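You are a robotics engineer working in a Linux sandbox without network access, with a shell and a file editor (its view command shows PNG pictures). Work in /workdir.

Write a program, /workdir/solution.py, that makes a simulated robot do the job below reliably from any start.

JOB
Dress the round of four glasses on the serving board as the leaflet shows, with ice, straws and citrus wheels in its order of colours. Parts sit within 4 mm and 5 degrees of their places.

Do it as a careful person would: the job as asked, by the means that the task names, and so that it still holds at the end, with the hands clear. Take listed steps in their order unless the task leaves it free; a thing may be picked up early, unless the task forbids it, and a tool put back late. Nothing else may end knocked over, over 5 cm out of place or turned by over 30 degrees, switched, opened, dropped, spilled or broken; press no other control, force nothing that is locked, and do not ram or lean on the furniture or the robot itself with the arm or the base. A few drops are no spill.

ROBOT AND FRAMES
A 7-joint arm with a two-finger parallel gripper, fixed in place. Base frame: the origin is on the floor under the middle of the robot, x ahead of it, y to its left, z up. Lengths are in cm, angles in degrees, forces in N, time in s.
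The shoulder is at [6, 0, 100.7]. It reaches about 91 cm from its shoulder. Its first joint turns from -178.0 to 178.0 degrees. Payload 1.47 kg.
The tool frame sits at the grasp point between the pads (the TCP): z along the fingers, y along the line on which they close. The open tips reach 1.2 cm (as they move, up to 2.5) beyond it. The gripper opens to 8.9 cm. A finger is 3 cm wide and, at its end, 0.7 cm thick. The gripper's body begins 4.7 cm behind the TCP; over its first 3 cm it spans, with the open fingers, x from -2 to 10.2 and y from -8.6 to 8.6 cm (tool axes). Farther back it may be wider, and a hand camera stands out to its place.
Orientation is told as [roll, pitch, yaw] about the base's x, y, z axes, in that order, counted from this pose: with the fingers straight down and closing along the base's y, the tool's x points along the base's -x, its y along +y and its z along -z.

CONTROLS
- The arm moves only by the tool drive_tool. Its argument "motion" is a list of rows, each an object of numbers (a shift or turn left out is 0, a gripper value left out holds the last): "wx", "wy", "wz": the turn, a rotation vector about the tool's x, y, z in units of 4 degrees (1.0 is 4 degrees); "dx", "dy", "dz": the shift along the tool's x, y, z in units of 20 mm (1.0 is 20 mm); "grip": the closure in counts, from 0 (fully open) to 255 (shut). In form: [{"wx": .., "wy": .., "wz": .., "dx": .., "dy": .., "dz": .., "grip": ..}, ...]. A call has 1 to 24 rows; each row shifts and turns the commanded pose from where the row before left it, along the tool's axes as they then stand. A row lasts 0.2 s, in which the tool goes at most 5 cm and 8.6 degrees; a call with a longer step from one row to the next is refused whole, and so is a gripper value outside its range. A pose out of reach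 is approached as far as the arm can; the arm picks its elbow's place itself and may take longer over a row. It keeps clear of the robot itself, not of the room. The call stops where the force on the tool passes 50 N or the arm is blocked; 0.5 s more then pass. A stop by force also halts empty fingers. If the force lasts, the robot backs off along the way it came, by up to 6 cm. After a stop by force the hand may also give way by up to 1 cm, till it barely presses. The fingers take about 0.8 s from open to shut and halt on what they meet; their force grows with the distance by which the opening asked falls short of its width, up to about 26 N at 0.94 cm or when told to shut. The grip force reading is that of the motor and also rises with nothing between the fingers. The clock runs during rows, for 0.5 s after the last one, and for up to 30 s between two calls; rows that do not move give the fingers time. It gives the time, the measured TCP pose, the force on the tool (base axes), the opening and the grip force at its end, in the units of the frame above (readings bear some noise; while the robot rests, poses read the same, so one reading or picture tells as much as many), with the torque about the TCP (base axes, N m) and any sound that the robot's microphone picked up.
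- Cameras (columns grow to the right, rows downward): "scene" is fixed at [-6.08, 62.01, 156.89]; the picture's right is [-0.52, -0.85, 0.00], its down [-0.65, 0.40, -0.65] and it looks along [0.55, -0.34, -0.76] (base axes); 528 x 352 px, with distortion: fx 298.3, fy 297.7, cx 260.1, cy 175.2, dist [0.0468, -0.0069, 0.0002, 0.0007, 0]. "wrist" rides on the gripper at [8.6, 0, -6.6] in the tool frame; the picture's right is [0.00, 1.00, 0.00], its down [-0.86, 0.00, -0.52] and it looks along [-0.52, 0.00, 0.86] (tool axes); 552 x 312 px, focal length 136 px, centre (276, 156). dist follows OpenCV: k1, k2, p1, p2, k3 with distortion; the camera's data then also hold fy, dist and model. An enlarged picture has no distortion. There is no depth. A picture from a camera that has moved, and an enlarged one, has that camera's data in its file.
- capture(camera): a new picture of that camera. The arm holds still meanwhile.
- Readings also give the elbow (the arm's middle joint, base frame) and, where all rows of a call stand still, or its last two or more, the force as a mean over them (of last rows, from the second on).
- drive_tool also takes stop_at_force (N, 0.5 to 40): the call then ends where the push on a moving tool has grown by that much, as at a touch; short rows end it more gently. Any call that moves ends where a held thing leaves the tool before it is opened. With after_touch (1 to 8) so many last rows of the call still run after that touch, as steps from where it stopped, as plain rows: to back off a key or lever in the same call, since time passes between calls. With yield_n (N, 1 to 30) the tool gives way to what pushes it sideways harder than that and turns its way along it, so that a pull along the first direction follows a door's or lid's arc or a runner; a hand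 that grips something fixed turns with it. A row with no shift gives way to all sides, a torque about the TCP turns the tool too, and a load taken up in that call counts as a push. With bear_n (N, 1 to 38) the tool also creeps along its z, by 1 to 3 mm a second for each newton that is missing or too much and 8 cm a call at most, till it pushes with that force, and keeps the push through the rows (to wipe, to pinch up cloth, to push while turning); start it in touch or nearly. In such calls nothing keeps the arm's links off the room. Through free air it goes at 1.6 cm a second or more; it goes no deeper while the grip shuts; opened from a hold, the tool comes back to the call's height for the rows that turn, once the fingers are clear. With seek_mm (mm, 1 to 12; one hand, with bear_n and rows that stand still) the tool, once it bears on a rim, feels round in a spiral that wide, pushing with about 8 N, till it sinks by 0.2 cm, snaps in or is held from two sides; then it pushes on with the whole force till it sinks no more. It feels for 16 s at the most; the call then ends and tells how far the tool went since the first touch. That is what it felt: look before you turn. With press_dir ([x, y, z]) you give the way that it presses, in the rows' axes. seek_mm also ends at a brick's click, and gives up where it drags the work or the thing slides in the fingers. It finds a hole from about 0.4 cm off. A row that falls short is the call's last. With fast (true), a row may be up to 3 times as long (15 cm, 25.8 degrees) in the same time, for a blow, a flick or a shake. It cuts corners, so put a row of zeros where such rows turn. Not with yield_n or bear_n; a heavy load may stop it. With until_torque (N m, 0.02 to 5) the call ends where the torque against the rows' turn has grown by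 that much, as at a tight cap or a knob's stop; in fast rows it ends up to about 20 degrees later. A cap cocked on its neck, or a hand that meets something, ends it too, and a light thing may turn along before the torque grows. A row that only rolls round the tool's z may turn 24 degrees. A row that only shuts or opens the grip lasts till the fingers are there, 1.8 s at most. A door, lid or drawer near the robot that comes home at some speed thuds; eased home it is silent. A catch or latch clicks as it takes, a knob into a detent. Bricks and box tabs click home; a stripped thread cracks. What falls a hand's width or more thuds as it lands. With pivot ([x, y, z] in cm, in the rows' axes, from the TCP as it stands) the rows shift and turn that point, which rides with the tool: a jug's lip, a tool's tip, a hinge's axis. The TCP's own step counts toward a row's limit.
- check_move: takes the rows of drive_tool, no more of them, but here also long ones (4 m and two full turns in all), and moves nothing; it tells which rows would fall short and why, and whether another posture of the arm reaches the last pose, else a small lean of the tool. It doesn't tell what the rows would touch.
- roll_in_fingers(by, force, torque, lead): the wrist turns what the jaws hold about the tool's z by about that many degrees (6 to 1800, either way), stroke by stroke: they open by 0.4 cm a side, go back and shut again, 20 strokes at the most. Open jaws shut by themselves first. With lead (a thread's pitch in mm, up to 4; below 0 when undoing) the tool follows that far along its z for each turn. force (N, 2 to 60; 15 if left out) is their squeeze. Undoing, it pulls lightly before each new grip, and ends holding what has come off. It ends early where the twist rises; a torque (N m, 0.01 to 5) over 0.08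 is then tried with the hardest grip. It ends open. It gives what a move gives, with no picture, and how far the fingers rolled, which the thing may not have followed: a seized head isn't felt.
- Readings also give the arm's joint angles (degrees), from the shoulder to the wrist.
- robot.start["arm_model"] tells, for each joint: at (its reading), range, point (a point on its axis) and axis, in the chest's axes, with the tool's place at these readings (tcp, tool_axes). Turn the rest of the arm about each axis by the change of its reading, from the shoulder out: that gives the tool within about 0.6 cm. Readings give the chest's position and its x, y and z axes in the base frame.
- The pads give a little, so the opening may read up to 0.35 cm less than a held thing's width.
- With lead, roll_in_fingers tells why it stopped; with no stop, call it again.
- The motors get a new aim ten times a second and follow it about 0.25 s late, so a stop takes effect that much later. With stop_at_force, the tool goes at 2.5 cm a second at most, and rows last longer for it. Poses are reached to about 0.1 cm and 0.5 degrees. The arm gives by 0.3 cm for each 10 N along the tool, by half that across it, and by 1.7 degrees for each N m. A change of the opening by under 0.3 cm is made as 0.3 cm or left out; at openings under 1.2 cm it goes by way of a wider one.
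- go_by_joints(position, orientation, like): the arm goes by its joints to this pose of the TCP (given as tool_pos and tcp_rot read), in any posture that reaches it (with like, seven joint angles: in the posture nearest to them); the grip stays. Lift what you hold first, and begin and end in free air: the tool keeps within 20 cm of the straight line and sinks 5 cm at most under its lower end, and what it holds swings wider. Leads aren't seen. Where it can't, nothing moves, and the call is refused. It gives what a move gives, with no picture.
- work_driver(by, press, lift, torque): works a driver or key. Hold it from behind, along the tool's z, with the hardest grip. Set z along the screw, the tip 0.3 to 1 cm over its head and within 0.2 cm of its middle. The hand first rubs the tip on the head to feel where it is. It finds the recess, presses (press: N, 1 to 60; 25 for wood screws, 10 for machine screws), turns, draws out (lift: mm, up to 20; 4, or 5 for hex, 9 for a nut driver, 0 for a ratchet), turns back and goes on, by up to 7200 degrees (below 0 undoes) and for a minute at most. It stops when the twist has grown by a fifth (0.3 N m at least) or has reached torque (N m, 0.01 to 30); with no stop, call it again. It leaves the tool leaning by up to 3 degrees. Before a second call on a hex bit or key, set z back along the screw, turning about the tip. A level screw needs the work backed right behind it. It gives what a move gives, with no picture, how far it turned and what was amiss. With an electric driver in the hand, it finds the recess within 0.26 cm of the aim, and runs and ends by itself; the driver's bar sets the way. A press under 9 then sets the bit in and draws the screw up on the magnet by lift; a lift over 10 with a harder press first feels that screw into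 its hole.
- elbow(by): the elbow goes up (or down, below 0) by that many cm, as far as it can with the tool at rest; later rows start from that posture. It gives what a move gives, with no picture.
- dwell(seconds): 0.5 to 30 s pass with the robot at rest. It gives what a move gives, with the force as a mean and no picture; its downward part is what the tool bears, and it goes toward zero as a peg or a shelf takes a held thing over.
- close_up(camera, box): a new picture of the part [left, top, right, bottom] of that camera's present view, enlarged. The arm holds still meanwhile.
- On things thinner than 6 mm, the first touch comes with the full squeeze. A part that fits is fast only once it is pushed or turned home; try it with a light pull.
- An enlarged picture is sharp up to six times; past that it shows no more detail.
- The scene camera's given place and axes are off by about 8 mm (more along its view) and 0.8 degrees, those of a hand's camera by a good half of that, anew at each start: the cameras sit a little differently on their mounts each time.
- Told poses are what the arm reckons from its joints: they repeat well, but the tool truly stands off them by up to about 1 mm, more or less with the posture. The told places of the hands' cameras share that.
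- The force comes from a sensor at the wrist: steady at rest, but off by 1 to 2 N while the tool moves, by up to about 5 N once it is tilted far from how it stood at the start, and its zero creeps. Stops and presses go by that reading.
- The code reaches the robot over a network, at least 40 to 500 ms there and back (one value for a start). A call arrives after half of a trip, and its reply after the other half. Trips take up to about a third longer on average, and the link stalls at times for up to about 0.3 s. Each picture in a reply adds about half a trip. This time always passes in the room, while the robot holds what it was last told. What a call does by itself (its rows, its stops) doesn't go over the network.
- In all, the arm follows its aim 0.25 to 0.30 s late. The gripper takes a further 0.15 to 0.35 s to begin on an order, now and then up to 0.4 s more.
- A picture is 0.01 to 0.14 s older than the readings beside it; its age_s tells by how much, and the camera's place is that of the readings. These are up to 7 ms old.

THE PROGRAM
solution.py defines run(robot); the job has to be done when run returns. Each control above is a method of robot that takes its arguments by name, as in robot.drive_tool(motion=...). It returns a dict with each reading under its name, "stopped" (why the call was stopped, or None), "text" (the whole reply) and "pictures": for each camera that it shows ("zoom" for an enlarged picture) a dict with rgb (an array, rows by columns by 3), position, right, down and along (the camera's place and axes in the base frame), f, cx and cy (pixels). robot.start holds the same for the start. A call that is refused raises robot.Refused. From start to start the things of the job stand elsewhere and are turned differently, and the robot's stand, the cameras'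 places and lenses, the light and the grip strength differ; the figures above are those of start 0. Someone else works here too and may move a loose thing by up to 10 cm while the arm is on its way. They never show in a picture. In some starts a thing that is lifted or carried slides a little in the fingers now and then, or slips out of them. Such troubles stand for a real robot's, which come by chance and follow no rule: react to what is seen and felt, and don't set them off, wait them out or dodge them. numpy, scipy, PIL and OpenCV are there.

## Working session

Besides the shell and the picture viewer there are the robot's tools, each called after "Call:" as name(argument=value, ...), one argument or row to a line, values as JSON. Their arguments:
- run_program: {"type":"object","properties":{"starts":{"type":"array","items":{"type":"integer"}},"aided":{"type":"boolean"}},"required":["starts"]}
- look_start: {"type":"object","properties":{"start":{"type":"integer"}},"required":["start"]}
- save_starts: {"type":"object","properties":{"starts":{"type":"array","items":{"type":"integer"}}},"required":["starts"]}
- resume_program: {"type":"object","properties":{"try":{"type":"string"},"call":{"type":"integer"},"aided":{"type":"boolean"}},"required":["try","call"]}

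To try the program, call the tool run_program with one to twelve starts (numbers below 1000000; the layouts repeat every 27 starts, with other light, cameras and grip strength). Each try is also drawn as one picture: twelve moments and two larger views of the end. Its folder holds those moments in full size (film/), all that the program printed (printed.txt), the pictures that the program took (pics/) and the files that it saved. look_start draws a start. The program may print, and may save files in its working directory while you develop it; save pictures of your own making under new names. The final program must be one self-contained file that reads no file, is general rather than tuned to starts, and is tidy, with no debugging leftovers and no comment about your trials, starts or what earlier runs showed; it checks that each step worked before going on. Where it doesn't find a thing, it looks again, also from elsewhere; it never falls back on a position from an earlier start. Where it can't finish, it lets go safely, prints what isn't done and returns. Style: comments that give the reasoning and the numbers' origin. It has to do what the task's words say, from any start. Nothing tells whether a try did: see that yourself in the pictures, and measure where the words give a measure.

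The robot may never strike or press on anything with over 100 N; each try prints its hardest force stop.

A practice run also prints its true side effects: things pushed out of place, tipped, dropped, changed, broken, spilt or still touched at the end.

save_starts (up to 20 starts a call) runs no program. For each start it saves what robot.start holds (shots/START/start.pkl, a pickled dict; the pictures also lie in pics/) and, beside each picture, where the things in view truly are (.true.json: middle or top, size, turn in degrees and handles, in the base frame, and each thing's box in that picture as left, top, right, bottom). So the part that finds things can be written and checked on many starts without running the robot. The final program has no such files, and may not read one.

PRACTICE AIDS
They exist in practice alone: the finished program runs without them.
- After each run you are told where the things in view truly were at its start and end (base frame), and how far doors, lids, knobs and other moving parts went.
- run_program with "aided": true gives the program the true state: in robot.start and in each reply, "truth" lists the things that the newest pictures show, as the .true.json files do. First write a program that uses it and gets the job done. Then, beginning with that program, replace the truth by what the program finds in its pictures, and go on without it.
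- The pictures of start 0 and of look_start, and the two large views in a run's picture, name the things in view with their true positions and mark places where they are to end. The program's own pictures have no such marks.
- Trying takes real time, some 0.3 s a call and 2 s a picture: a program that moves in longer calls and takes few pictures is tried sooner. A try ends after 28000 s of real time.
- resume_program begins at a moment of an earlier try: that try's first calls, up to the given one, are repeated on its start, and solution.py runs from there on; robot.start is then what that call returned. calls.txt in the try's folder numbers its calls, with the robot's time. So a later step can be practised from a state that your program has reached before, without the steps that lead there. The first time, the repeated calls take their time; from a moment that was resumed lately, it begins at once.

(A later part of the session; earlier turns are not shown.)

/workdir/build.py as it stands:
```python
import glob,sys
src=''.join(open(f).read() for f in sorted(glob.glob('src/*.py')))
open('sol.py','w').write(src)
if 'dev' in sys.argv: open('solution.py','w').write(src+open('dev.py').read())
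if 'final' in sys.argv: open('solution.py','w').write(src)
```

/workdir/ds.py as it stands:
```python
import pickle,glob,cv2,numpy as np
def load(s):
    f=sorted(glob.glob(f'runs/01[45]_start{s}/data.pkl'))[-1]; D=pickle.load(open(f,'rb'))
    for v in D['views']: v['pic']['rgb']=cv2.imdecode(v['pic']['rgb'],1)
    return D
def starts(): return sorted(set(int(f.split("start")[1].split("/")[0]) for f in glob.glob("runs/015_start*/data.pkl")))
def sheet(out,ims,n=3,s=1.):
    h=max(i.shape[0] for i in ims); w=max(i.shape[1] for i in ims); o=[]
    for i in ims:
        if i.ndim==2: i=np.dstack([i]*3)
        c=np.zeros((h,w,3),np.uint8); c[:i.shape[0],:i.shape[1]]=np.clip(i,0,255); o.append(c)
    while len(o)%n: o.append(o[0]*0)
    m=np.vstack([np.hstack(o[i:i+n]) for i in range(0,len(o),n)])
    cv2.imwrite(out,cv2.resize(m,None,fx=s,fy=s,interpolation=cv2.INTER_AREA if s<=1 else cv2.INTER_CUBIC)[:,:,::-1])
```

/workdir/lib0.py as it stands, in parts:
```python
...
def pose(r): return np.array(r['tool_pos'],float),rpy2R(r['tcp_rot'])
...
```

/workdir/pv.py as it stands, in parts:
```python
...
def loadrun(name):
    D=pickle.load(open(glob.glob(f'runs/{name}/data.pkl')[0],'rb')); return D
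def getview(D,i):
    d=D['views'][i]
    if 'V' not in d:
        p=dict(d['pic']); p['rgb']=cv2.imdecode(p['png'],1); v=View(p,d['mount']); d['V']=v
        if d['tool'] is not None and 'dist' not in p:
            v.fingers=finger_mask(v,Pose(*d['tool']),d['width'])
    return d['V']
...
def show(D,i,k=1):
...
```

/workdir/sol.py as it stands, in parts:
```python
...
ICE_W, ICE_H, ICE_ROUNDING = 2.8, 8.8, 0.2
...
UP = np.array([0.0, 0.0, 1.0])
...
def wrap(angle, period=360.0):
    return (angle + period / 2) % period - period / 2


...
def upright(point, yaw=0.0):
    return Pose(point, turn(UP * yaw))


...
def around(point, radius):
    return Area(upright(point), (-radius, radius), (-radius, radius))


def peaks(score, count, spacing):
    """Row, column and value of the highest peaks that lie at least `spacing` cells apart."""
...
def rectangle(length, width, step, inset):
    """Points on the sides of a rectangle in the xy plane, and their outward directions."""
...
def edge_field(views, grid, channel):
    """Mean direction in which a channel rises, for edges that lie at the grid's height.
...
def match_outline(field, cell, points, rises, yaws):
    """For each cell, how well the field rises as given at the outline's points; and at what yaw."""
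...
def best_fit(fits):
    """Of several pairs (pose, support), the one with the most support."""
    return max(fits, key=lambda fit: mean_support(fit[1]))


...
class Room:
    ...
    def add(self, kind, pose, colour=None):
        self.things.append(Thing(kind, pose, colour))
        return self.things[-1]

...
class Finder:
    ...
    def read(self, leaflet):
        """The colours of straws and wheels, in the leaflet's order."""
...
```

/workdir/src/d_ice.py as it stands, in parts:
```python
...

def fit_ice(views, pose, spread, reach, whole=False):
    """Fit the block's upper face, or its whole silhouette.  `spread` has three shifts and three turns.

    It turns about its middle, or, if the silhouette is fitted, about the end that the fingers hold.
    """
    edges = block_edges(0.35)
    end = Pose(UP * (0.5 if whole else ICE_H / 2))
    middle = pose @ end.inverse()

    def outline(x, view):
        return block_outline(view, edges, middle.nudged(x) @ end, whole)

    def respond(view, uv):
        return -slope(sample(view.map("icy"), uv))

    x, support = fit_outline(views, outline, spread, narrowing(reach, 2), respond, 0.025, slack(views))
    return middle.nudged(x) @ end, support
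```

View /workdir/v/a.png

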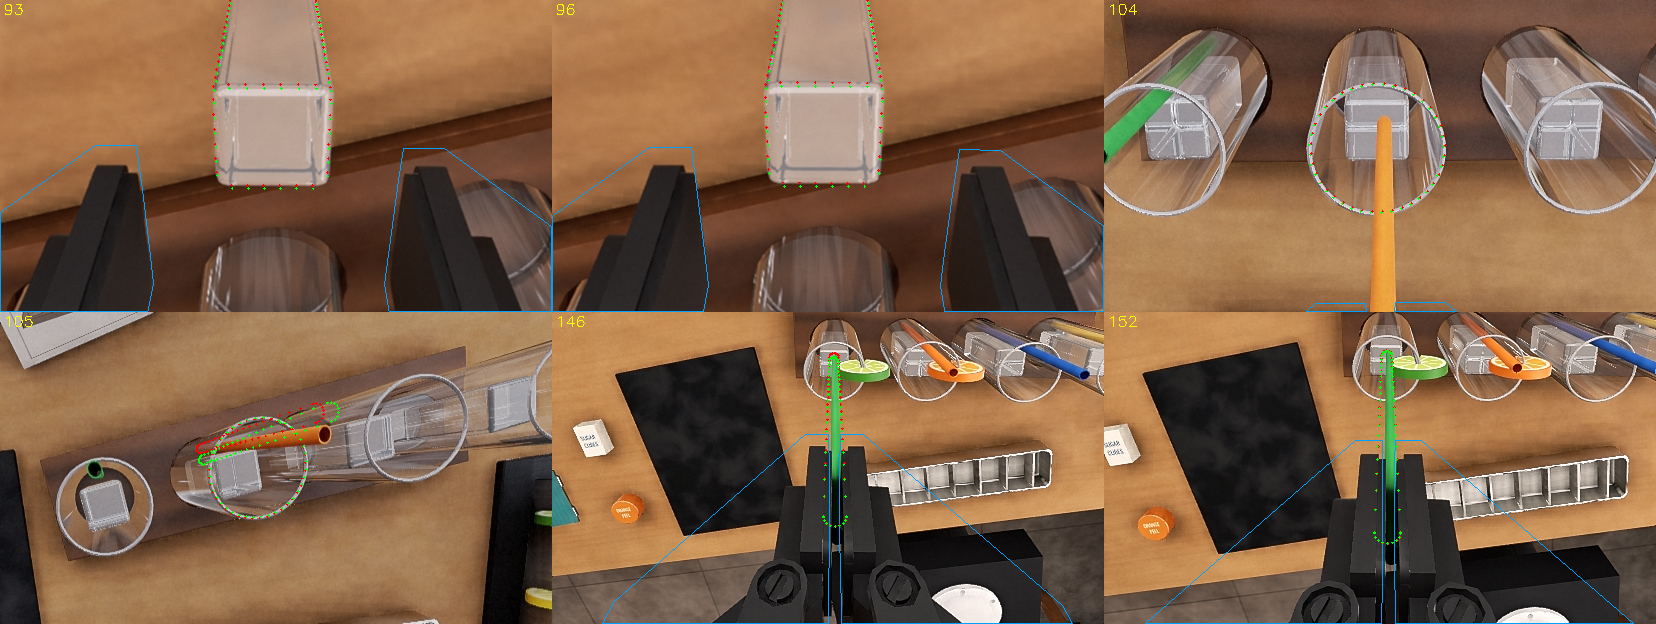

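```bash
cd /workdir && cp -r src src_v24 && python - <<'E'
import re
s=open('src/d_ice.py').read()
s=s.replace('''def fit_ice(views''','''def spot_ice_in(views, top):
    """Pose and support of a block in a glass; `top` is where the middle of its upper face belongs."""
    cell = 0.08
    area = around(top, 3.2)
    grid = area.grid(cell, top[2])
    points, outs = rectangle(ICE_W - 0.1, ICE_W - 0.1, cell, 0.3)
    score, yaws = match_outline(edge_field(views, grid, "icy"), cell, points, -outs, np.arange(0, 90, 5.0))
    # The glass's wall keeps the block's middle within 8 mm of its own.
    score[np.linalg.norm(grid - top, axis=-1) > 1.0] = -1
    return best_fit(fit_ice(views, upright(grid[row, col], yaws[row, col]), [0.2, 0.2, 0.1, 0.1, 0.1, 8], 4)
                    for row, col, _ in peaks(score, 3, 0.3 / cell))


def fit_ice(views''',1)
open('src/d_ice.py','w').write(s)
E
python build.py; cat > t18.py <<'E'
from pv import *
import glob,time
def true(D,v,name,p):
    c=[t for t in D['views'][v]['truth'] if name in t['name']]
    return min(c,key=lambda t:np.linalg.norm(t['centre']-p)) if c else None
res=[]
for r in sorted(glob.glob('runs/02[34]*/data.pkl')):
    r=r.split('/')[1]; D=loadrun(r); seen=set()
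    for c in D['cases']:
        if c['ctx']=='ice_is_right' and tuple(c['views']) not in seen:
            seen.add(tuple(c['views'])); V=[getview(D,i) for i in c['views']]
            top=c['pose'][0]; t0=time.time(); pose,sup=spot_ice_in(V,top)
            t=true(D,c['views'][-1],'ice b',top-UP*4.4)
            e=pose.p-UP*4.4-t['centre']; ey=wrap(pose.yaw-t['yaw'],90)
            res.append((*e,ey,np.nanmean(sup)))
            if np.hypot(*e[:2])>.2 or abs(ey)>1.5 or np.nanmean(sup)<.55: print(r,c['views'],e.round(2),round(ey,1),sup.round(2),'%.2fs'%(time.time()-t0))
res=np.array(res); print(len(res),res.mean(0).round(2),res.std(0).round(2),res[:,4].min())
E
python t18.py
```

```text
51 [ 0.03 -0.04 -0.05 -0.15  0.72] [0.06 0.07 0.05 0.48 0.07] 0.5664413770039877
```

```bash
cd /workdir && cat > g5.py <<'E'
import pickle,glob,numpy as np
d=[]
for f in sorted(glob.glob('runs/024*/data.pkl')):
    L=[e for e in pickle.load(open(f,'rb'))['log'] if 'tool_pos' in e]
    for a,b in zip(L,L[1:]):
        if 'stop_at_force' in b['args'] and not b['stopped'] and b['grip_width']<1 and b['grip_width']>.3: d.append(np.subtract(b['contact_force'],a['contact_force']))
d=np.array(d); print(len(d),d.mean(0),d.std(0),np.sort(d[:,2])[-8:])
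E
python g5.py; python - <<'E'
import sys; sys.path.insert(0,'/workdir')
from pv import *
D=loadrun('024_start5')
ims=[show(D,i) for i in (120,121,122,123)]
sheet('v/a.png',ims,2,1.3)
E
```

```text
130 [-0.03461538  0.04615385  0.00307692] [0.27671467 0.25992716 0.26945485] [0.5 0.5 0.5 0.6 0.6 0.6 0.7 0.9]
```

View /workdir/v/a.png

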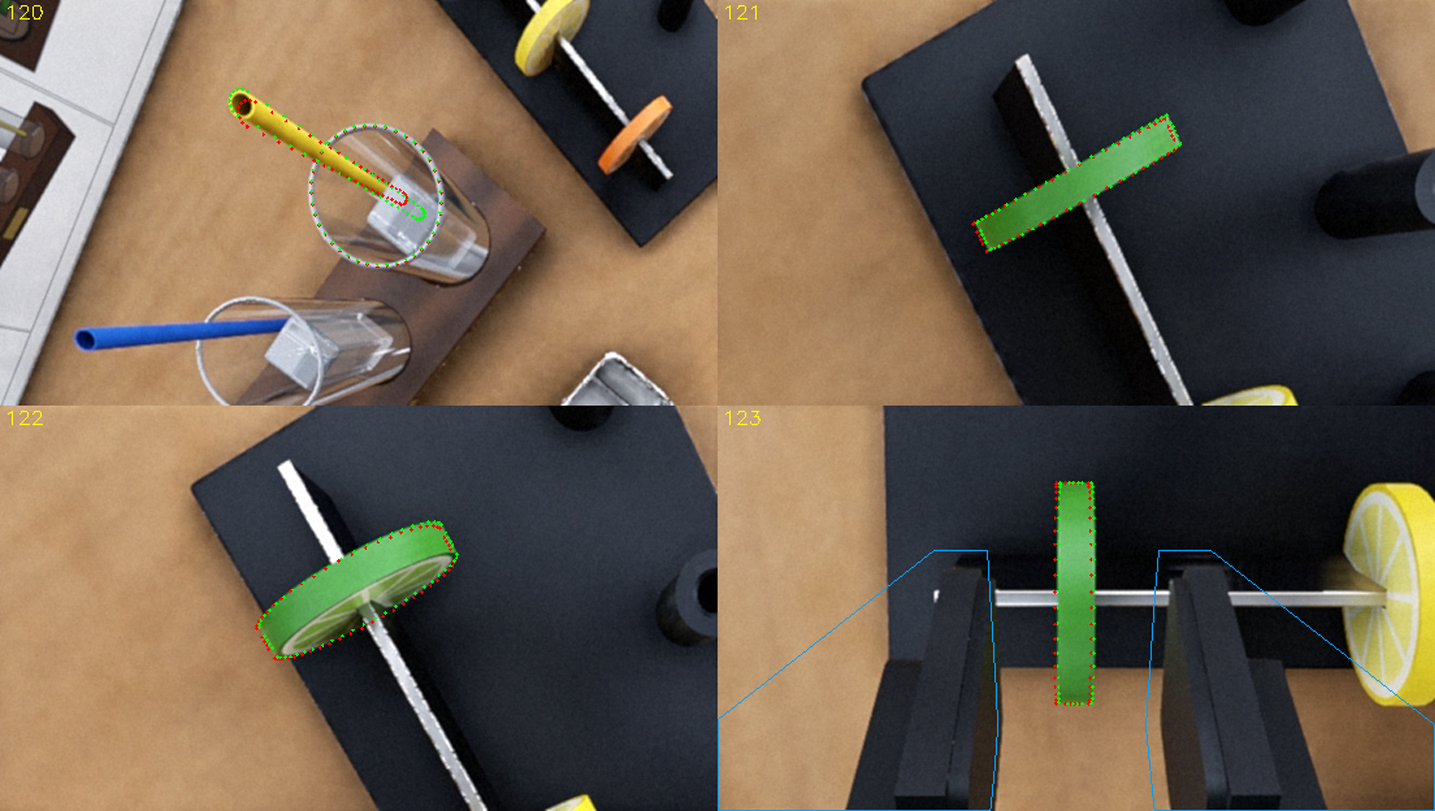

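```bash
cd /workdir && wc -l src/*.py dev.py build.py && cat src/a_head.py src/b_see.py
```

```text
   142 src/a_head.py
   420 src/b_see.py
    60 src/c_glass.py
    95 src/d_ice.py
   140 src/e_garnish.py
   113 src/f_room.py
   295 src/g_arm.py
   219 src/h_find.py
   194 src/i_hand.py
   310 src/j_job.py
   109 dev.py
     5 build.py
  2102 total
"""Dress a round of four highball glasses on the serving board, as the leaflet shows.

The steps follow the leaflet: glasses into the recesses, an ice block into each glass, a straw
behind each block, the citrus wheels onto the rims.  Everything is measured with the wrist camera,
whose mounting error is first calibrated on the board.  Each part is measured where it stands, again
in the fingers, and again where it was put; what is off is put right before the next step.

Lengths are in cm and angles in degrees.  The board's frame has x along the row of recesses, to the
right for someone who faces the brass plate, and y away from the plate.
"""
import itertools
from collections import namedtuple

import cv2
import numpy as np
from scipy.spatial.transform import Rotation

# ---------------------------------------------------------------------------------------------
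# The things of the job (sizes measured on the parts)
# ---------------------------------------------------------------------------------------------
TABLE_GUESS = 74.0          # usual table height; only the first guess for the calibration
MAT = 0.6                   # thickness of the bar mat, on which glasses and ice may stand
BOARD = np.array([35.0, 9.1, 2.2])
RECESS_R, RECESS_DEPTH, PITCH = 2.9, 1.0, 8.5
GLASS_R, GLASS_H, GLASS_FLOOR = 2.75, 13.5, 1.2
RIM_R = 2.65                # middle line of the 2 mm wall
ICE_W, ICE_H, ICE_ROUNDING = 2.8, 8.8, 0.2
STRAW_R, STRAW_H = 0.35, 19.0
WHEEL_R, WHEEL_T = 2.4, 0.7
WHEEL_HANG = 0.6            # a wheel's middle hangs this far under the edge that carries it
LEAFLET = np.array([42.2, 30.3])
LEAFLET_SLOPE, LEAFLET_FOOT = 60.3, 0.4

# Hues as angles in the plane of log(red / green) and log(green / blue): on the parts, and in print.
HUES = {"green": 134.0, "yellow": 85.0, "orange": 59.0, "blue": -131.0}
STRAW_INKS = {"green": 128.0, "yellow": 58.0, "orange": 12.0, "blue": -95.0}
WHEEL_INKS = {"green": 101.0, "yellow": 81.0, "orange": 52.0, None: None}

# Places, from the leaflet's view from above, scaled by the board's length; (x, y) from the middle
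# of each recess.
ICE_AT = np.array([0.0, -0.1])
STRAW_AT = np.array([0.0, 1.95])
WHEEL_AT = np.array([2.62, 0.0])

OPEN = 8.88                 # the gripper at 0 counts; it is shut at 255
SLIDE = 2.5                 # how far a carried part may slide in the fingers and still be held
UP = np.array([0.0, 0.0, 1.0])


class Trouble(Exception):
    """A step did not work out; the text says what was seen or felt."""


# ---------------------------------------------------------------------------------------------
# Geometry
# ---------------------------------------------------------------------------------------------
def unit(v):
    return v / np.maximum(np.linalg.norm(v, axis=-1, keepdims=True), 1e-9)


def heading(angle):
    """The level unit vector at this angle from the base's x."""
    a = np.radians(angle)
    return np.stack([np.cos(a), np.sin(a), np.zeros_like(a)], -1)


def bearing(v):
    return np.degrees(np.arctan2(v[..., 1], v[..., 0]))


def wrap(angle, period=360.0):
    return (angle + period / 2) % period - period / 2


def at_height(point, z):
    return np.array([point[0], point[1], z], float)


def apart(a, b):
    """Distance seen from above."""
    return float(np.hypot(a[0] - b[0], a[1] - b[1]))


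def turn(rotvec):
    """Rotation matrix for a rotation vector in degrees."""
    return cv2.Rodrigues(np.radians(np.asarray(rotvec, float)))[0]


def turn_of(matrix):
    return Rotation.from_matrix(matrix).as_rotvec(degrees=True)


def angle_between(a, b):
    return float(np.degrees(np.arccos(np.clip(unit(a) @ unit(b), -1, 1))))


def swing(a, b):
    """The shortest rotation that takes direction a to direction b."""
    return turn(unit(np.cross(a, b)) * angle_between(a, b))


class Pose:
    """A place p and axes R (columns); a @ b chains poses, a(points) maps points outwards."""

    def __init__(self, p, R=None):
        self.p = np.array(p, float)
        self.R = np.eye(3) if R is None else R

    def __matmul__(self, other):
        return Pose(self(other.p), self.R @ other.R)

    def __call__(self, points):
        return np.asarray(points, float) @ self.R.T + self.p

    def inverse(self):
        return Pose(-self.R.T @ self.p, self.R.T)

    def shifted(self, by):
        return Pose(self.p + by, self.R)

    def lifted_to(self, z):
        return Pose(at_height(self.p, z), self.R)

    def nudged(self, x):
        """Moved by x[:3] and turned by x[3:6] (degrees), both along its own axes."""
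        return self @ Pose(x[:3], turn(x[3:6]))

    @property
    def axis(self):
        return self.R[:, 2]

    @property
    def yaw(self):
        return float(bearing(self.R[:, 0]))

    @property
    def tilt(self):
        return angle_between(self.axis, UP)


def upright(point, yaw=0.0):
    return Pose(point, turn(UP * yaw))


# ---------------------------------------------------------------------------------------------
# Pictures and the fitting of outlines to them
# ---------------------------------------------------------------------------------------------
class View:
    """A picture with its camera; `told` is the camera pose that the robot reported."""

    def __init__(self, picture, mount=np.zeros(6)):
        self.rgb = np.asarray(picture["rgb"], np.float32)
        axes = np.stack([picture[k] for k in ("right", "down", "along")], 1)
        self.told = Pose(picture["position"], Rotation.from_matrix(axes).as_matrix())
        self.camera = self.told.nudged(mount)
        self.f = float(picture["f"])
        # The told centre counts from the picture's edge, array indices from a pixel's middle.
        self.centre = np.array([picture["cx"], picture["cy"]], float) - 0.5
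        self.k1 = float(picture["dist"][0]) if "dist" in picture else 0.0
        self.colours = np.log(cv2.GaussianBlur(self.rgb, (0, 0), 0.6) + 20)
        self.maps = {}
        self.fingers = None

    def project(self, points, camera=None):
        camera = camera or self.camera
        local = (points - camera.p) @ camera.R
        flat = local[..., :2] / np.maximum(local[..., 2:], 1e-3)
        if self.k1:
            flat = flat * (1 + self.k1 * np.minimum((flat ** 2).sum(-1, keepdims=True), 2))
        return flat * self.f + self.centre

    def inside(self, uv, margin=2):
        h, w = self.rgb.shape[:2]
        return ((uv[..., 0] > margin) & (uv[..., 0] < w - 1 - margin)
                & (uv[..., 1] > margin) & (uv[..., 1] < h - 1 - margin))

    def clear(self, uv):
        """Whether these pixels show the room rather than the fingers."""
        free = np.ones(uv.shape[:-1], bool)
        if self.fingers is not None:
            free = sample(self.fingers, uv) < 0.5
        return free

    def ray(self, uv):
        flat = (np.asarray(uv, float) - self.centre) / self.f
        return unit(np.concatenate([flat, np.ones_like(flat[..., :1])], -1) @ self.camera.R.T)

    def pixels_per_cm(self, point):
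        return self.f / max((point - self.camera.p) @ self.camera.axis, 1.0)

    def map(self, name):
        """A channel of the picture; logarithms make contrasts independent of the exposure."""
        if name not in self.maps:
            r, g, b = cv2.split(self.colours)
            self.maps[name] = {"light": (r + g + b) / 3, "red": r - g, "blue": b,
                               "pale": b - r, "icy": b - r / 2}[name]
        return self.maps[name]


def sample(image, uv):
    """Bilinear samples at pixel positions of any array shape."""
    flat = np.clip(uv, -1e4, 1e4).astype(np.float32)
    flat = flat if uv.ndim == 3 else flat.reshape(-1, 1, 2)
    values = cv2.remap(image, flat, None, cv2.INTER_LINEAR, borderMode=cv2.BORDER_REPLICATE)
    return values.reshape(uv.shape[:-1] + image.shape[2:])


def plan_grid(frame, xs, ys, z):
    """Points of a level grid in a frame, at height z; rows run along y."""
    x, y = np.meshgrid(xs, ys)
    points = frame(np.stack([x, y, np.zeros_like(x)], -1))
    points[..., 2] = z
    return points


class Area:
    """A rectangle of the table, given by its spans along the x and y of a level frame."""

    def __init__(self, frame, x_span, y_span):
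        self.frame, self.x_span, self.y_span = frame, x_span, y_span

    def grid(self, cell, z):
        return plan_grid(self.frame, np.arange(*self.x_span, cell), np.arange(*self.y_span, cell), z)

    def holds(self, point):
        x, y, _ = self.frame.inverse()(point)
        return self.x_span[0] <= x <= self.x_span[1] and self.y_span[0] <= y <= self.y_span[1]


def around(point, radius):
    return Area(upright(point), (-radius, radius), (-radius, radius))


def peaks(score, count, spacing):
    """Row, column and value of the highest peaks that lie at least `spacing` cells apart."""
    score = score.astype(np.float32)
    found = []
    for _ in range(count):
        row, col = np.unravel_index(np.argmax(score), score.shape)
        found.append((row, col, float(score[row, col])))
        cv2.circle(score, (int(col), int(row)), int(spacing), -1e9, -1)
    return found


def circle(radius, count=48):
    """Points of a circle in the xy plane, and their outward directions."""
    out = heading(np.arange(count) * 360.0 / count)
    return out * radius, out


def rectangle(length, width, step, inset):
    """Points on the sides of a rectangle in the xy plane, and their outward directions."""
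    points, outs = [], []
    for k in range(4):
        out, along = heading(90.0 * k), heading(90.0 * k + 90)
        depth, span = (length, width) if k % 2 == 0 else (width, length)
        offsets = np.linspace(-1, 1, int(span / step) + 1) * (span / 2 - inset)
        points.append(out * depth / 2 + offsets[:, None] * along)
        outs.append(np.tile(out, (len(offsets), 1)))
    return np.vstack(points), np.vstack(outs)


def edge_field(views, grid, channel):
    """Mean direction in which a channel rises, for edges that lie at the grid's height.

    Only the direction counts, so that a faint outline of the right shape beats a glaring edge.
    """
    rise, count = np.zeros((2,) + grid.shape[:2], np.float32), 0
    for view in views:
        uv = view.project(grid)
        seen = view.inside(uv) & view.clear(uv)
        slopes = np.gradient(cv2.GaussianBlur(sample(view.map(channel), uv), (0, 0), 1.0))
        rise += slopes[::-1] / (np.hypot(*slopes) + 0.015) * seen
        count = count + seen
    return rise / (np.maximum(count, 1) + 0.3).astype(np.float32)


def match_outline(field, cell, points, rises, yaws):
    """For each cell, how well the field rises as given at the outline's points; and at what yaw."""
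    half = int(np.linalg.norm(points, axis=1).max() / cell) + 2
    scores = []
    for yaw in yaws:
        axes = turn(UP * yaw)
        cols, rows = (np.round(points @ axes.T / cell).astype(int) + half).T[:2]
        scores.append(0)
        for k in range(2):
            kernel = np.zeros((2 * half + 1,) * 2, np.float32)
            np.add.at(kernel, (rows, cols), (rises @ axes.T)[:, k] / len(points))
            scores[-1] += cv2.filter2D(field[k], -1, kernel, borderType=cv2.BORDER_CONSTANT)
    return np.max(scores, 0), yaws[np.argmax(scores, 0)]


def across(view, points, tangents, outs, camera=None):
    """Pixels of outline points and the picture's unit normals there, pointing outwards."""
    uv = view.project(points, camera)
    along = unit(view.project(points + 0.01 * tangents, camera) - uv)
    normal = along[..., ::-1] * [1, -1]
    outward = view.project(points + 0.01 * outs, camera) - uv
    return uv, normal * np.where((normal * outward).sum(-1, keepdims=True) < 0, -1, 1)


PROFILE_STEP = 0.5  # pixels between the samples of a profile across an outline
POINT_WEIGHT = 0.5  # neighbouring points err alike, so each counts as good to 1.4 pixels only


def blur_along(profiles, sigma):
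    sigma /= PROFILE_STEP
    return cv2.GaussianBlur(profiles, (2 * int(3 * sigma) + 1, 1), sigma)


def slope(profiles, sigma=0.7):
    """Change of a profile from 1 pixel inside to 1 pixel outside."""
    smooth = blur_along(profiles, sigma)
    return np.roll(smooth, -2, 1) - np.roll(smooth, 2, 1)


def ridge(profiles, width):
    """How much a line of this width (pixels) outshines both of its sides."""
    smooth = blur_along(profiles, max(0.5, width / 4))
    k = int(round((0.6 * width + 1.0) / PROFILE_STEP))
    over_left, over_right = smooth - np.roll(smooth, k, 1), smooth - np.roll(smooth, -k, 1)
    return 0.75 * np.minimum(over_left, over_right) + 0.25 * np.maximum(over_left, over_right)


def band(profiles, width):
    """A profile's mean over a band of this width (pixels), less that of 2 pixels on either side."""
    half = width / PROFILE_STEP / 2
    x = np.abs(np.arange(-int(half) - 5, int(half) + 6))
    inner = np.clip(half + 0.5 - x, 0, 1)
    outer = np.clip(half + 4.5 - x, 0, 1) - inner
    return cv2.filter2D(profiles, -1, np.float32([inner / inner.sum() - outer / outer.sum()]))


def unlike(colours, colour, brightness=0.3):
    """Distance between logarithmic colours, in which brightness counts for less than hue."""
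    gap = colours - colour
    mean = gap.mean(-1, keepdims=True)
    return np.sqrt(((gap - mean) ** 2).sum(-1) + brightness * mean[..., 0] ** 2).astype(np.float32)


def strongest(view, uv, normal, reach, respond, floor):
    """How far along each normal, within `reach` pixels, the response peaks; and a weight for it."""
    pad = 18
    offsets = np.arange(-np.ceil(reach) - pad, np.ceil(reach) + pad + 0.1, PROFILE_STEP)
    response = respond(view, uv[:, None] + offsets[None, :, None] * normal[:, None])
    # Saturating the response keeps one glaring edge from beating the nearer, right one.
    liked = np.tanh(response / (4 * floor)) * (1 - 0.4 * (offsets / reach) ** 2)
    is_peak = (response >= np.roll(response, 1, 1)) & (response >= np.roll(response, -1, 1))
    liked[~is_peak | (np.abs(offsets) > reach)] = -1
    best = np.clip(liked.argmax(1), 1, len(offsets) - 2)
    rows = np.arange(len(uv))
    left, mid, right = (response[rows, best + k] for k in (-1, 0, 1))
    bend = np.minimum(left - 2 * mid + right, -1e-9)
    shift = offsets[best] + PROFILE_STEP * np.clip(0.5 * (left - right) / bend, -1, 1)
    weight = np.clip(mid / floor - 0.5, 0, 1) * (liked[rows, best] > 0)
    return shift, weight


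def fit_outline(views, outline, spread, reaches, respond, floor, slack=0.001):
    """Fit the parameters x of a model, starting from zero, to its edges in several pictures.

    outline(x, view) gives pixels and normals of the model's edge points, and a mask of those to be
    used.  `spread` is how large each parameter may plausibly be, `reaches` the search range in
    pixels for each round.  Each picture may slide by about `slack` pixels, which keeps the arm's
    own error out of a part's tilt.  Returns x and, for each view, the share of the points in the
    picture that lie on an edge (nan where hardly any are in it).
    """
    size = len(spread)
    spread = np.r_[spread, [slack] * 2 * len(views)]
    x = np.zeros(len(spread))
    for reach in reaches:
        misses, weights, slopes, used = [], [], [], []
        for i, view in enumerate(views):
            slide = slice(size + 2 * i, size + 2 * i + 2)
            uv, normal, use = outline(x[:size], view)
            change = np.zeros((len(uv), len(x)))
            for k, step in enumerate(np.eye(size) * 1e-3):
                change[:, k] = ((outline(x[:size] + step, view)[0] - uv) * normal).sum(1) / 1e-3
            change[:, slide] = normal
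            uv = uv + x[slide]
            use = use & view.inside(uv) & view.clear(uv)
            miss, weight = strongest(view, uv, normal, reach, respond, floor)
            misses.append(miss)
            weights.append(weight * use)
            slopes.append(change)
            used.append(use)
        # Least squares in which points far from the consensus lose their say (Cauchy weights).
        change, miss, step = np.vstack(slopes), np.concatenate(misses), np.zeros(len(x))
        for tolerance in np.geomspace(reach, max(0.5, reach / 5), 8):
            weight = np.concatenate(weights) / (1 + ((miss - change @ step) / tolerance) ** 2)
            weighted = change.T * weight * POINT_WEIGHT
            step = np.linalg.solve(weighted @ change + np.diag(spread ** -2.0),
                                   weighted @ miss - x / spread ** 2)
        x += step
    support = [np.sum((np.abs(miss - change @ step) < 1.2) * weight) / use.sum()
               if use.sum() >= 8 else np.nan
               for miss, change, weight, use in zip(misses, slopes, weights, used)]
    return x[:size], np.array(support)


def narrowing(first, last):
    """Search ranges that shrink to 0.6 of their size from round to round."""
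    return list(np.geomspace(first, last, int(np.log(last / first) / np.log(0.6)) + 2))


def slack(views):
    return 1.0 if len(views) > 1 else 0.001


def overall(support):
    """Support over all views that show a thing; a single view counts for less than several."""
    return float(np.nansum(support) / (np.sum(support >= 0) + 0.3))


def showing(views, point):
    return [view for view in views if view.inside(view.project(point))]


def mean_support(support):
    return 0.0 if np.isnan(support).all() else float(np.nanmean(support))


def best_fit(fits):
    """Of several pairs (pose, support), the one with the most support."""
    return max(fits, key=lambda fit: mean_support(fit[1]))


# ---------------------------------------------------------------------------------------------
# The board, and the camera's calibration on it
# ---------------------------------------------------------------------------------------------
def spot_board(views, area, z):
    """Score and rough pose of the board's top: four dark discs in a row."""
    cell = 0.35
    grid = area.grid(cell, z)
    points, outs, is_side = board_edges()
    score, yaw = match_outline(edge_field(views, grid, "light"), cell, points[~is_side],
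                               outs[~is_side], np.arange(0, 180, 3.0))
    row, col, value = peaks(score, 1, 1)[0]
    return value, upright(grid[row, col], area.frame.yaw + yaw[row, col])


def recess_x(index):
    return PITCH * (index - 1.5)


def board_edges():
    ring, ring_out = circle(RECESS_R, 32)
    sides, sides_out = rectangle(BOARD[0], BOARD[1], 0.6, 0.6)
    # The brass plate, 6 cm long, spoils the middle of a long side.
    clear = (np.abs(sides[:, 0]) > 3.5)
    points = np.vstack([ring + [recess_x(i), 0, 0] for i in range(4)] + [sides[clear]])
    outs = np.vstack([ring_out] * 4 + [sides_out[clear]])
    return points, outs, np.arange(len(points)) >= 4 * len(ring)


def fit_board(views, board, mount=None, reaches=(12, 7, 4, 2, 2)):
    """Pose of the board's top; with `mount` given, also the camera's mounting error.

    The recesses are darker than the top, and the top is darker than the table.  Of the outer edges
    only those count that hide their side face, as the side's lower edge would mislead.
    """
    points, outs, is_side = board_edges()

    def pose_of(x):
        return upright(board.p + x[:3], board.yaw + x[3])

    def outline(x, view):
        pose = pose_of(x)
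        camera = view.camera if mount is None else view.told.nudged(mount + x[4:])
        world, out = pose(points), outs @ pose.R.T
        facing = ((camera.p - world) * out).sum(1)
        uv, normal = across(view, world, np.cross(UP, out), out, camera)
        return uv, normal, ~is_side | (facing < 1.0)

    def respond(view, uv):
        return slope(sample(view.map("light"), uv))

    # The mounting is told to be off by about 5 mm and half a degree.
    spread = [9, 9, 0.002, 30] if mount is None else [9, 9, 3, 30] + [1.0] * 6
    x, support = fit_outline(views, outline, spread, reaches, respond, 0.04)
    return pose_of(x), None if mount is None else mount + x[4:], support


def plate_contrast(views, board):
    """How much yellower than the rest of that side the middle of the board's -y side is."""
    x, z = np.meshgrid(np.arange(-8, 8.1, 0.25), np.arange(-1.7, -0.3, 0.2))
    points = board(np.stack([x, np.full_like(x, -BOARD[1] / 2 - 0.05), z], -1))
    contrasts = [0.0]
    for view in views:
        uv = view.project(points)
        if unit(view.camera.p - board([0, -BOARD[1] / 2, 0])) @ board.R[:, 1] < -0.05 \
                and view.inside(uv).all():
            rgb = sample(view.rgb, uv)
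            yellow = (rgb[..., 1] - rgb[..., 2]).mean(0) / view.rgb.mean()
            parts = [np.median(yellow[np.abs(x[0] - at) < 1.1]) for at in (-1.2, 1.2, -5, 5)]
            contrasts.append(min(parts[:2]) - max(parts[2:]))
    return float(max(contrasts))


# ---------------------------------------------------------------------------------------------
# The leaflet: its pose is that of the middle of its lower edge, with y up the page
# ---------------------------------------------------------------------------------------------
def find_leaflet(views, area, table):
    """Score and pose of the leaflet, whose lower edge is a white line 42 cm long."""
    cell = 0.4
    grid = area.grid(cell, table + LEAFLET_FOOT)
    along = np.arange(-26, 26.1, cell)
    rises = np.where(np.abs(along) < LEAFLET[0] / 2, 1.0, -1.0)[:, None] * [0, 1, 0]
    score, yaw = match_outline(edge_field(views, grid, "icy"), cell, along[:, None] * [1, 0, 0],
                               rises, np.arange(-45, 45, 1.5))
    row, col, _ = peaks(score, 1, 1)[0]
    foot = upright(grid[row, col], area.frame.yaw + yaw[row, col])
    points, outs = rectangle(LEAFLET[0], LEAFLET[1], 1.0, 1.0)
    points += [0, LEAFLET[1] / 2, 0]

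    def page(x):
        return foot.nudged([x[0], x[1], 0, 0, 0, x[2]]).nudged([0, 0, 0, LEAFLET_SLOPE, 0, 0])

    def outline(x, view):
        pose = page(x)
        out = outs @ pose.R.T
        # Higher up, the page stands against the equally white window sill.
        use = (points[:, 1] < 18) & ((view.camera.p - pose.p) @ pose.axis > 3)
        return across(view, pose(points), np.cross(pose.axis, out), out) + (use,)

    def respond(view, uv):
        return -slope(sample(view.map("icy"), uv))

    x, support = fit_outline(views, outline, [3, 2, 3], narrowing(20, 2), respond, 0.04, 1.0)
    return overall(support), page(x)


def read_leaflet(view, page):
    """The straws' and wheels' colours from left to right, from the picture of the finished round.

    That picture shows the first glass's straw at (-7.0, 11.1) on the page and its wheel at
    (-6.0, 9.1); the other glasses follow in steps of (3.13, -0.36).  Each colour is there once, so
    the order that suits all four best is taken.  Returns the worst misfit in hue, and both orders.
    """
    def patch(x, y, width, height):
        xs, ys = np.meshgrid(np.arange(-width, width, 0.04), np.arange(-height, height, 0.08))
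        return sample(view.colours, view.project(page(np.stack([x + xs, y + ys, 0 * xs], -1))))

    paper = np.median(patch(-2, 13, 5, 0.3), (0, 1))

    def ink(colours):
        """Mean chroma of the most colourful tenth; the paper gives the white balance."""
        chroma = -np.diff((colours - paper).reshape(-1, 3), axis=1)
        return chroma[np.argsort(-np.linalg.norm(chroma, axis=1))[:len(chroma) // 10]].mean(0)

    def misfit(chroma, hue):
        # A printed wheel has a chroma of about 0.5, and bare paper one under 0.03.
        return 200 * np.linalg.norm(chroma) if hue is None else abs(wrap(bearing(chroma) - hue))

    worst, orders = 0, []
    for hues, x, y, size in (STRAW_INKS, -7.0, 11.1, (0.7, 0.6)), (WHEEL_INKS, -6.0, 9.1, (0.3, 0.5)):
        inks = [ink(patch(x + 3.13 * i, y - 0.36 * i, *size)) for i in range(4)]
        misfits = {order: [misfit(chroma, hues[name]) for chroma, name in zip(inks, order)]
                   for order in itertools.permutations(hues)}
        orders.append(min(misfits, key=lambda order: np.square(misfits[order]).sum()))
        worst = max(worst, *misfits[orders[-1]])
    return worst, orders[0], orders[1]
```

```bash
cd /workdir && cat src/c_glass.py src/d_ice.py
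```

```text
# ---------------------------------------------------------------------------------------------
# Glasses: a pose is that of the rim's middle, with z along the glass
# ---------------------------------------------------------------------------------------------
def shifted(image, offset):
    """The image as seen from `offset` cells (x, y) farther on."""
    matrix = np.float32([[1, 0, -offset[0]], [0, 1, -offset[1]]])
    return cv2.warpAffine(image, matrix, image.shape[::-1], borderMode=cv2.BORDER_REPLICATE)


def spot_glasses(views, area, table):
    """Scores and rough poses of glasses.  A rim is a thin ring, bright in the blue channel."""
    cell = 0.2
    grid = area.grid(cell, table + GLASS_H + MAT / 2)
    total, count = np.zeros((2,) + grid.shape[:2], np.float32)
    for view in views:
        uv = view.project(grid)
        blue, seen = sample(view.map("blue"), uv), view.inside(uv).astype(np.float32)
        rings, shares = np.zeros((2,) + blue.shape, np.float32)
        for out in heading(np.arange(0, 180, 15.0))[:, :2]:
            line = blue - np.maximum(shifted(blue, 2 * out), shifted(blue, -2 * out))
            line = np.tanh(np.maximum(line, 0) / 0.06) * seen
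            # A cell of slack either way allows for a glass that leans or stands on the mat.
            line = np.max([line, 0.8 * shifted(line, out), 0.8 * shifted(line, -out)], 0)
            for side in (-1, 1):
                rings += shifted(line, side * out * RIM_R / cell) / 24
                shares += shifted(seen, side * out * RIM_R / cell) / 24
        # Clutter raises the score all round; a true ring makes a narrow peak.
        rings = cv2.dilate(rings - cv2.blur(rings, (11, 11)), np.ones((5, 5)))
        total += rings
        count += shares
    score = cv2.GaussianBlur(total / (np.maximum(count, 1) + 0.5), (0, 0), 1.5)
    return [(value, upright(grid[row, col])) for row, col, value in peaks(score, 8, 5 / cell)]


def fit_glass(views, pose, spread, reach):
    """Fit the rim's circle.  `spread` has three shifts and two turns, along the pose's axes."""
    points, outs = circle(RIM_R, 60)

    def outline(x, view):
        placed = pose.nudged(np.r_[x, 0])
        out = outs @ placed.R.T
        return across(view, placed(points), np.cross(placed.axis, out), out) + (True,)

    def width(view):
        return 0.19 * view.pixels_per_cm(pose.p)

    def bright_line(view, uv):
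        return ridge(sample(view.map("blue"), uv), width(view))

    def grey_line(view, uv):
        # Once found, the rim is told by its own grey, for against the leaflet it is the darker.
        grey = np.median(sample(view.colours, view.project(pose(points))), 0)
        return band(-0.3 * np.tanh(unlike(sample(view.colours, uv), grey) / 0.15), width(view))

    for respond, reaches in (bright_line, narrowing(reach, 4)), (grey_line, (4, 2, 2)):
        x, support = fit_outline(views, outline, spread, reaches, respond, 0.04, slack(views))
        pose = pose.nudged(np.r_[x, 0])
    return pose, support


# ---------------------------------------------------------------------------------------------
# Ice blocks: a pose is that of the middle of an end face, with z along the block and out of it
# ---------------------------------------------------------------------------------------------
def block_edges(step):
    """Points on the block's 12 edges, with the normals of the two faces that meet there."""
    half = np.array([ICE_W, ICE_W, ICE_H]) / 2
    points, first, second = [], [], []
    for a, b, c in (0, 1, 2), (0, 2, 1), (1, 2, 0):
        for sign_a, sign_b in itertools.product((-1, 1), repeat=2):
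            # The corners are rounded, so the points keep 4 mm from them.
            for t in np.linspace(-1, 1, int(2 * half[c] / step) + 1) * (half[c] - 0.4):
                one, two = np.eye(3)[a] * sign_a, np.eye(3)[b] * sign_b
                points.append((one + two) * (half - ICE_ROUNDING) + np.eye(3)[c] * t - UP * half)
                first.append(one)
                second.append(two)
    return np.array(points), np.array(first), np.array(second)


def block_outline(view, edges, pose, whole):
    """Pixels and normals of the edge points, and which lie on the silhouette or the upper face."""
    points, first, second = pose(edges[0]), edges[1] @ pose.R.T, edges[2] @ pose.R.T
    sight = unit(view.camera.p - points)
    tangent = np.cross(first, second)
    out = unit(np.cross(tangent, sight))
    if whole:
        use = (sight * first).sum(1) * (sight * second).sum(1) < 0
        outward = first + second
    else:
        use = np.maximum(first[:, 2], second[:, 2]) > 0.75
        outward = np.where(first[:, 2:] > second[:, 2:], second, first)
    out *= np.sign((out * outward).sum(1, keepdims=True))
    # The brightness falls off 0.4 mm inside the true edge, where the rounding turns away.
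    return across(view, points + (ICE_ROUNDING - 0.04) * out, tangent, out) + (use,)


def resting_block(middle, yaw, lying):
    """The pose of a block that stands or lies with its middle at this point."""
    axes = turn(UP * yaw) @ turn([0, 90 * lying, 0])
    return Pose(middle + axes[:, 2] * ICE_H / 2, axes)


def spot_ice(views, area, table):
    """Scores and poses of blocks, best first.  Against wood and mat, ice is bright and bluish."""
    cell, found = 0.25, []
    for lying in False, True:
        height, length = (ICE_W, ICE_H) if lying else (ICE_H, ICE_W)
        grid = area.grid(cell, table + MAT / 3 + height)
        points, outs = rectangle(length, ICE_W, cell, 0.3)
        score, yaws = match_outline(edge_field(views, grid, "icy"), cell, points, -outs,
                                    np.arange(0, 180 if lying else 90, 7.5))
        for row, col, value in peaks(score, 10, 3 / cell):
            middle = grid[row, col] - UP * height / 2
            seeing = showing(views, middle)
            if value < 0.15 or not seeing:
                continue
            yaw = area.frame.yaw + yaws[row, col]
            spread = [0.2, 1, 1, 15, 0.1, 0.1] if lying else [1, 1, 0.2, 0.1, 0.1, 15]
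            pose, face = fit_ice(seeing, resting_block(middle, yaw, lying), spread, 4)
            support = (face + fit_ice(seeing, pose, [0.05] * 6, 2, whole=True)[1]) / 2
            found.append((overall(support), pose))
    return sorted(found, key=lambda entry: -entry[0])


def spot_ice_in(views, top):
    """Pose and support of a block in a glass; `top` is where the middle of its upper face belongs."""
    cell = 0.08
    area = around(top, 3.2)
    grid = area.grid(cell, top[2])
    points, outs = rectangle(ICE_W - 0.1, ICE_W - 0.1, cell, 0.3)
    score, yaws = match_outline(edge_field(views, grid, "icy"), cell, points, -outs, np.arange(0, 90, 5.0))
    # The glass's wall keeps the block's middle within 8 mm of its own.
    score[np.linalg.norm(grid - top, axis=-1) > 1.0] = -1
    return best_fit(fit_ice(views, upright(grid[row, col], yaws[row, col]), [0.2, 0.2, 0.1, 0.1, 0.1, 8], 4)
                    for row, col, _ in peaks(score, 3, 0.3 / cell))


def fit_ice(views, pose, spread, reach, whole=False):
    """Fit the block's upper face, or its whole silhouette.  `spread` has three shifts and three turns.

    It turns about its middle, or, if the silhouette is fitted, about the end that the fingers hold.
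    """
    edges = block_edges(0.35)
    end = Pose(UP * (0.5 if whole else ICE_H / 2))
    middle = pose @ end.inverse()

    def outline(x, view):
        return block_outline(view, edges, middle.nudged(x) @ end, whole)

    def respond(view, uv):
        return -slope(sample(view.map("icy"), uv))

    x, support = fit_outline(views, outline, spread, narrowing(reach, 2), respond, 0.025, slack(views))
    return middle.nudged(x) @ end, support
```

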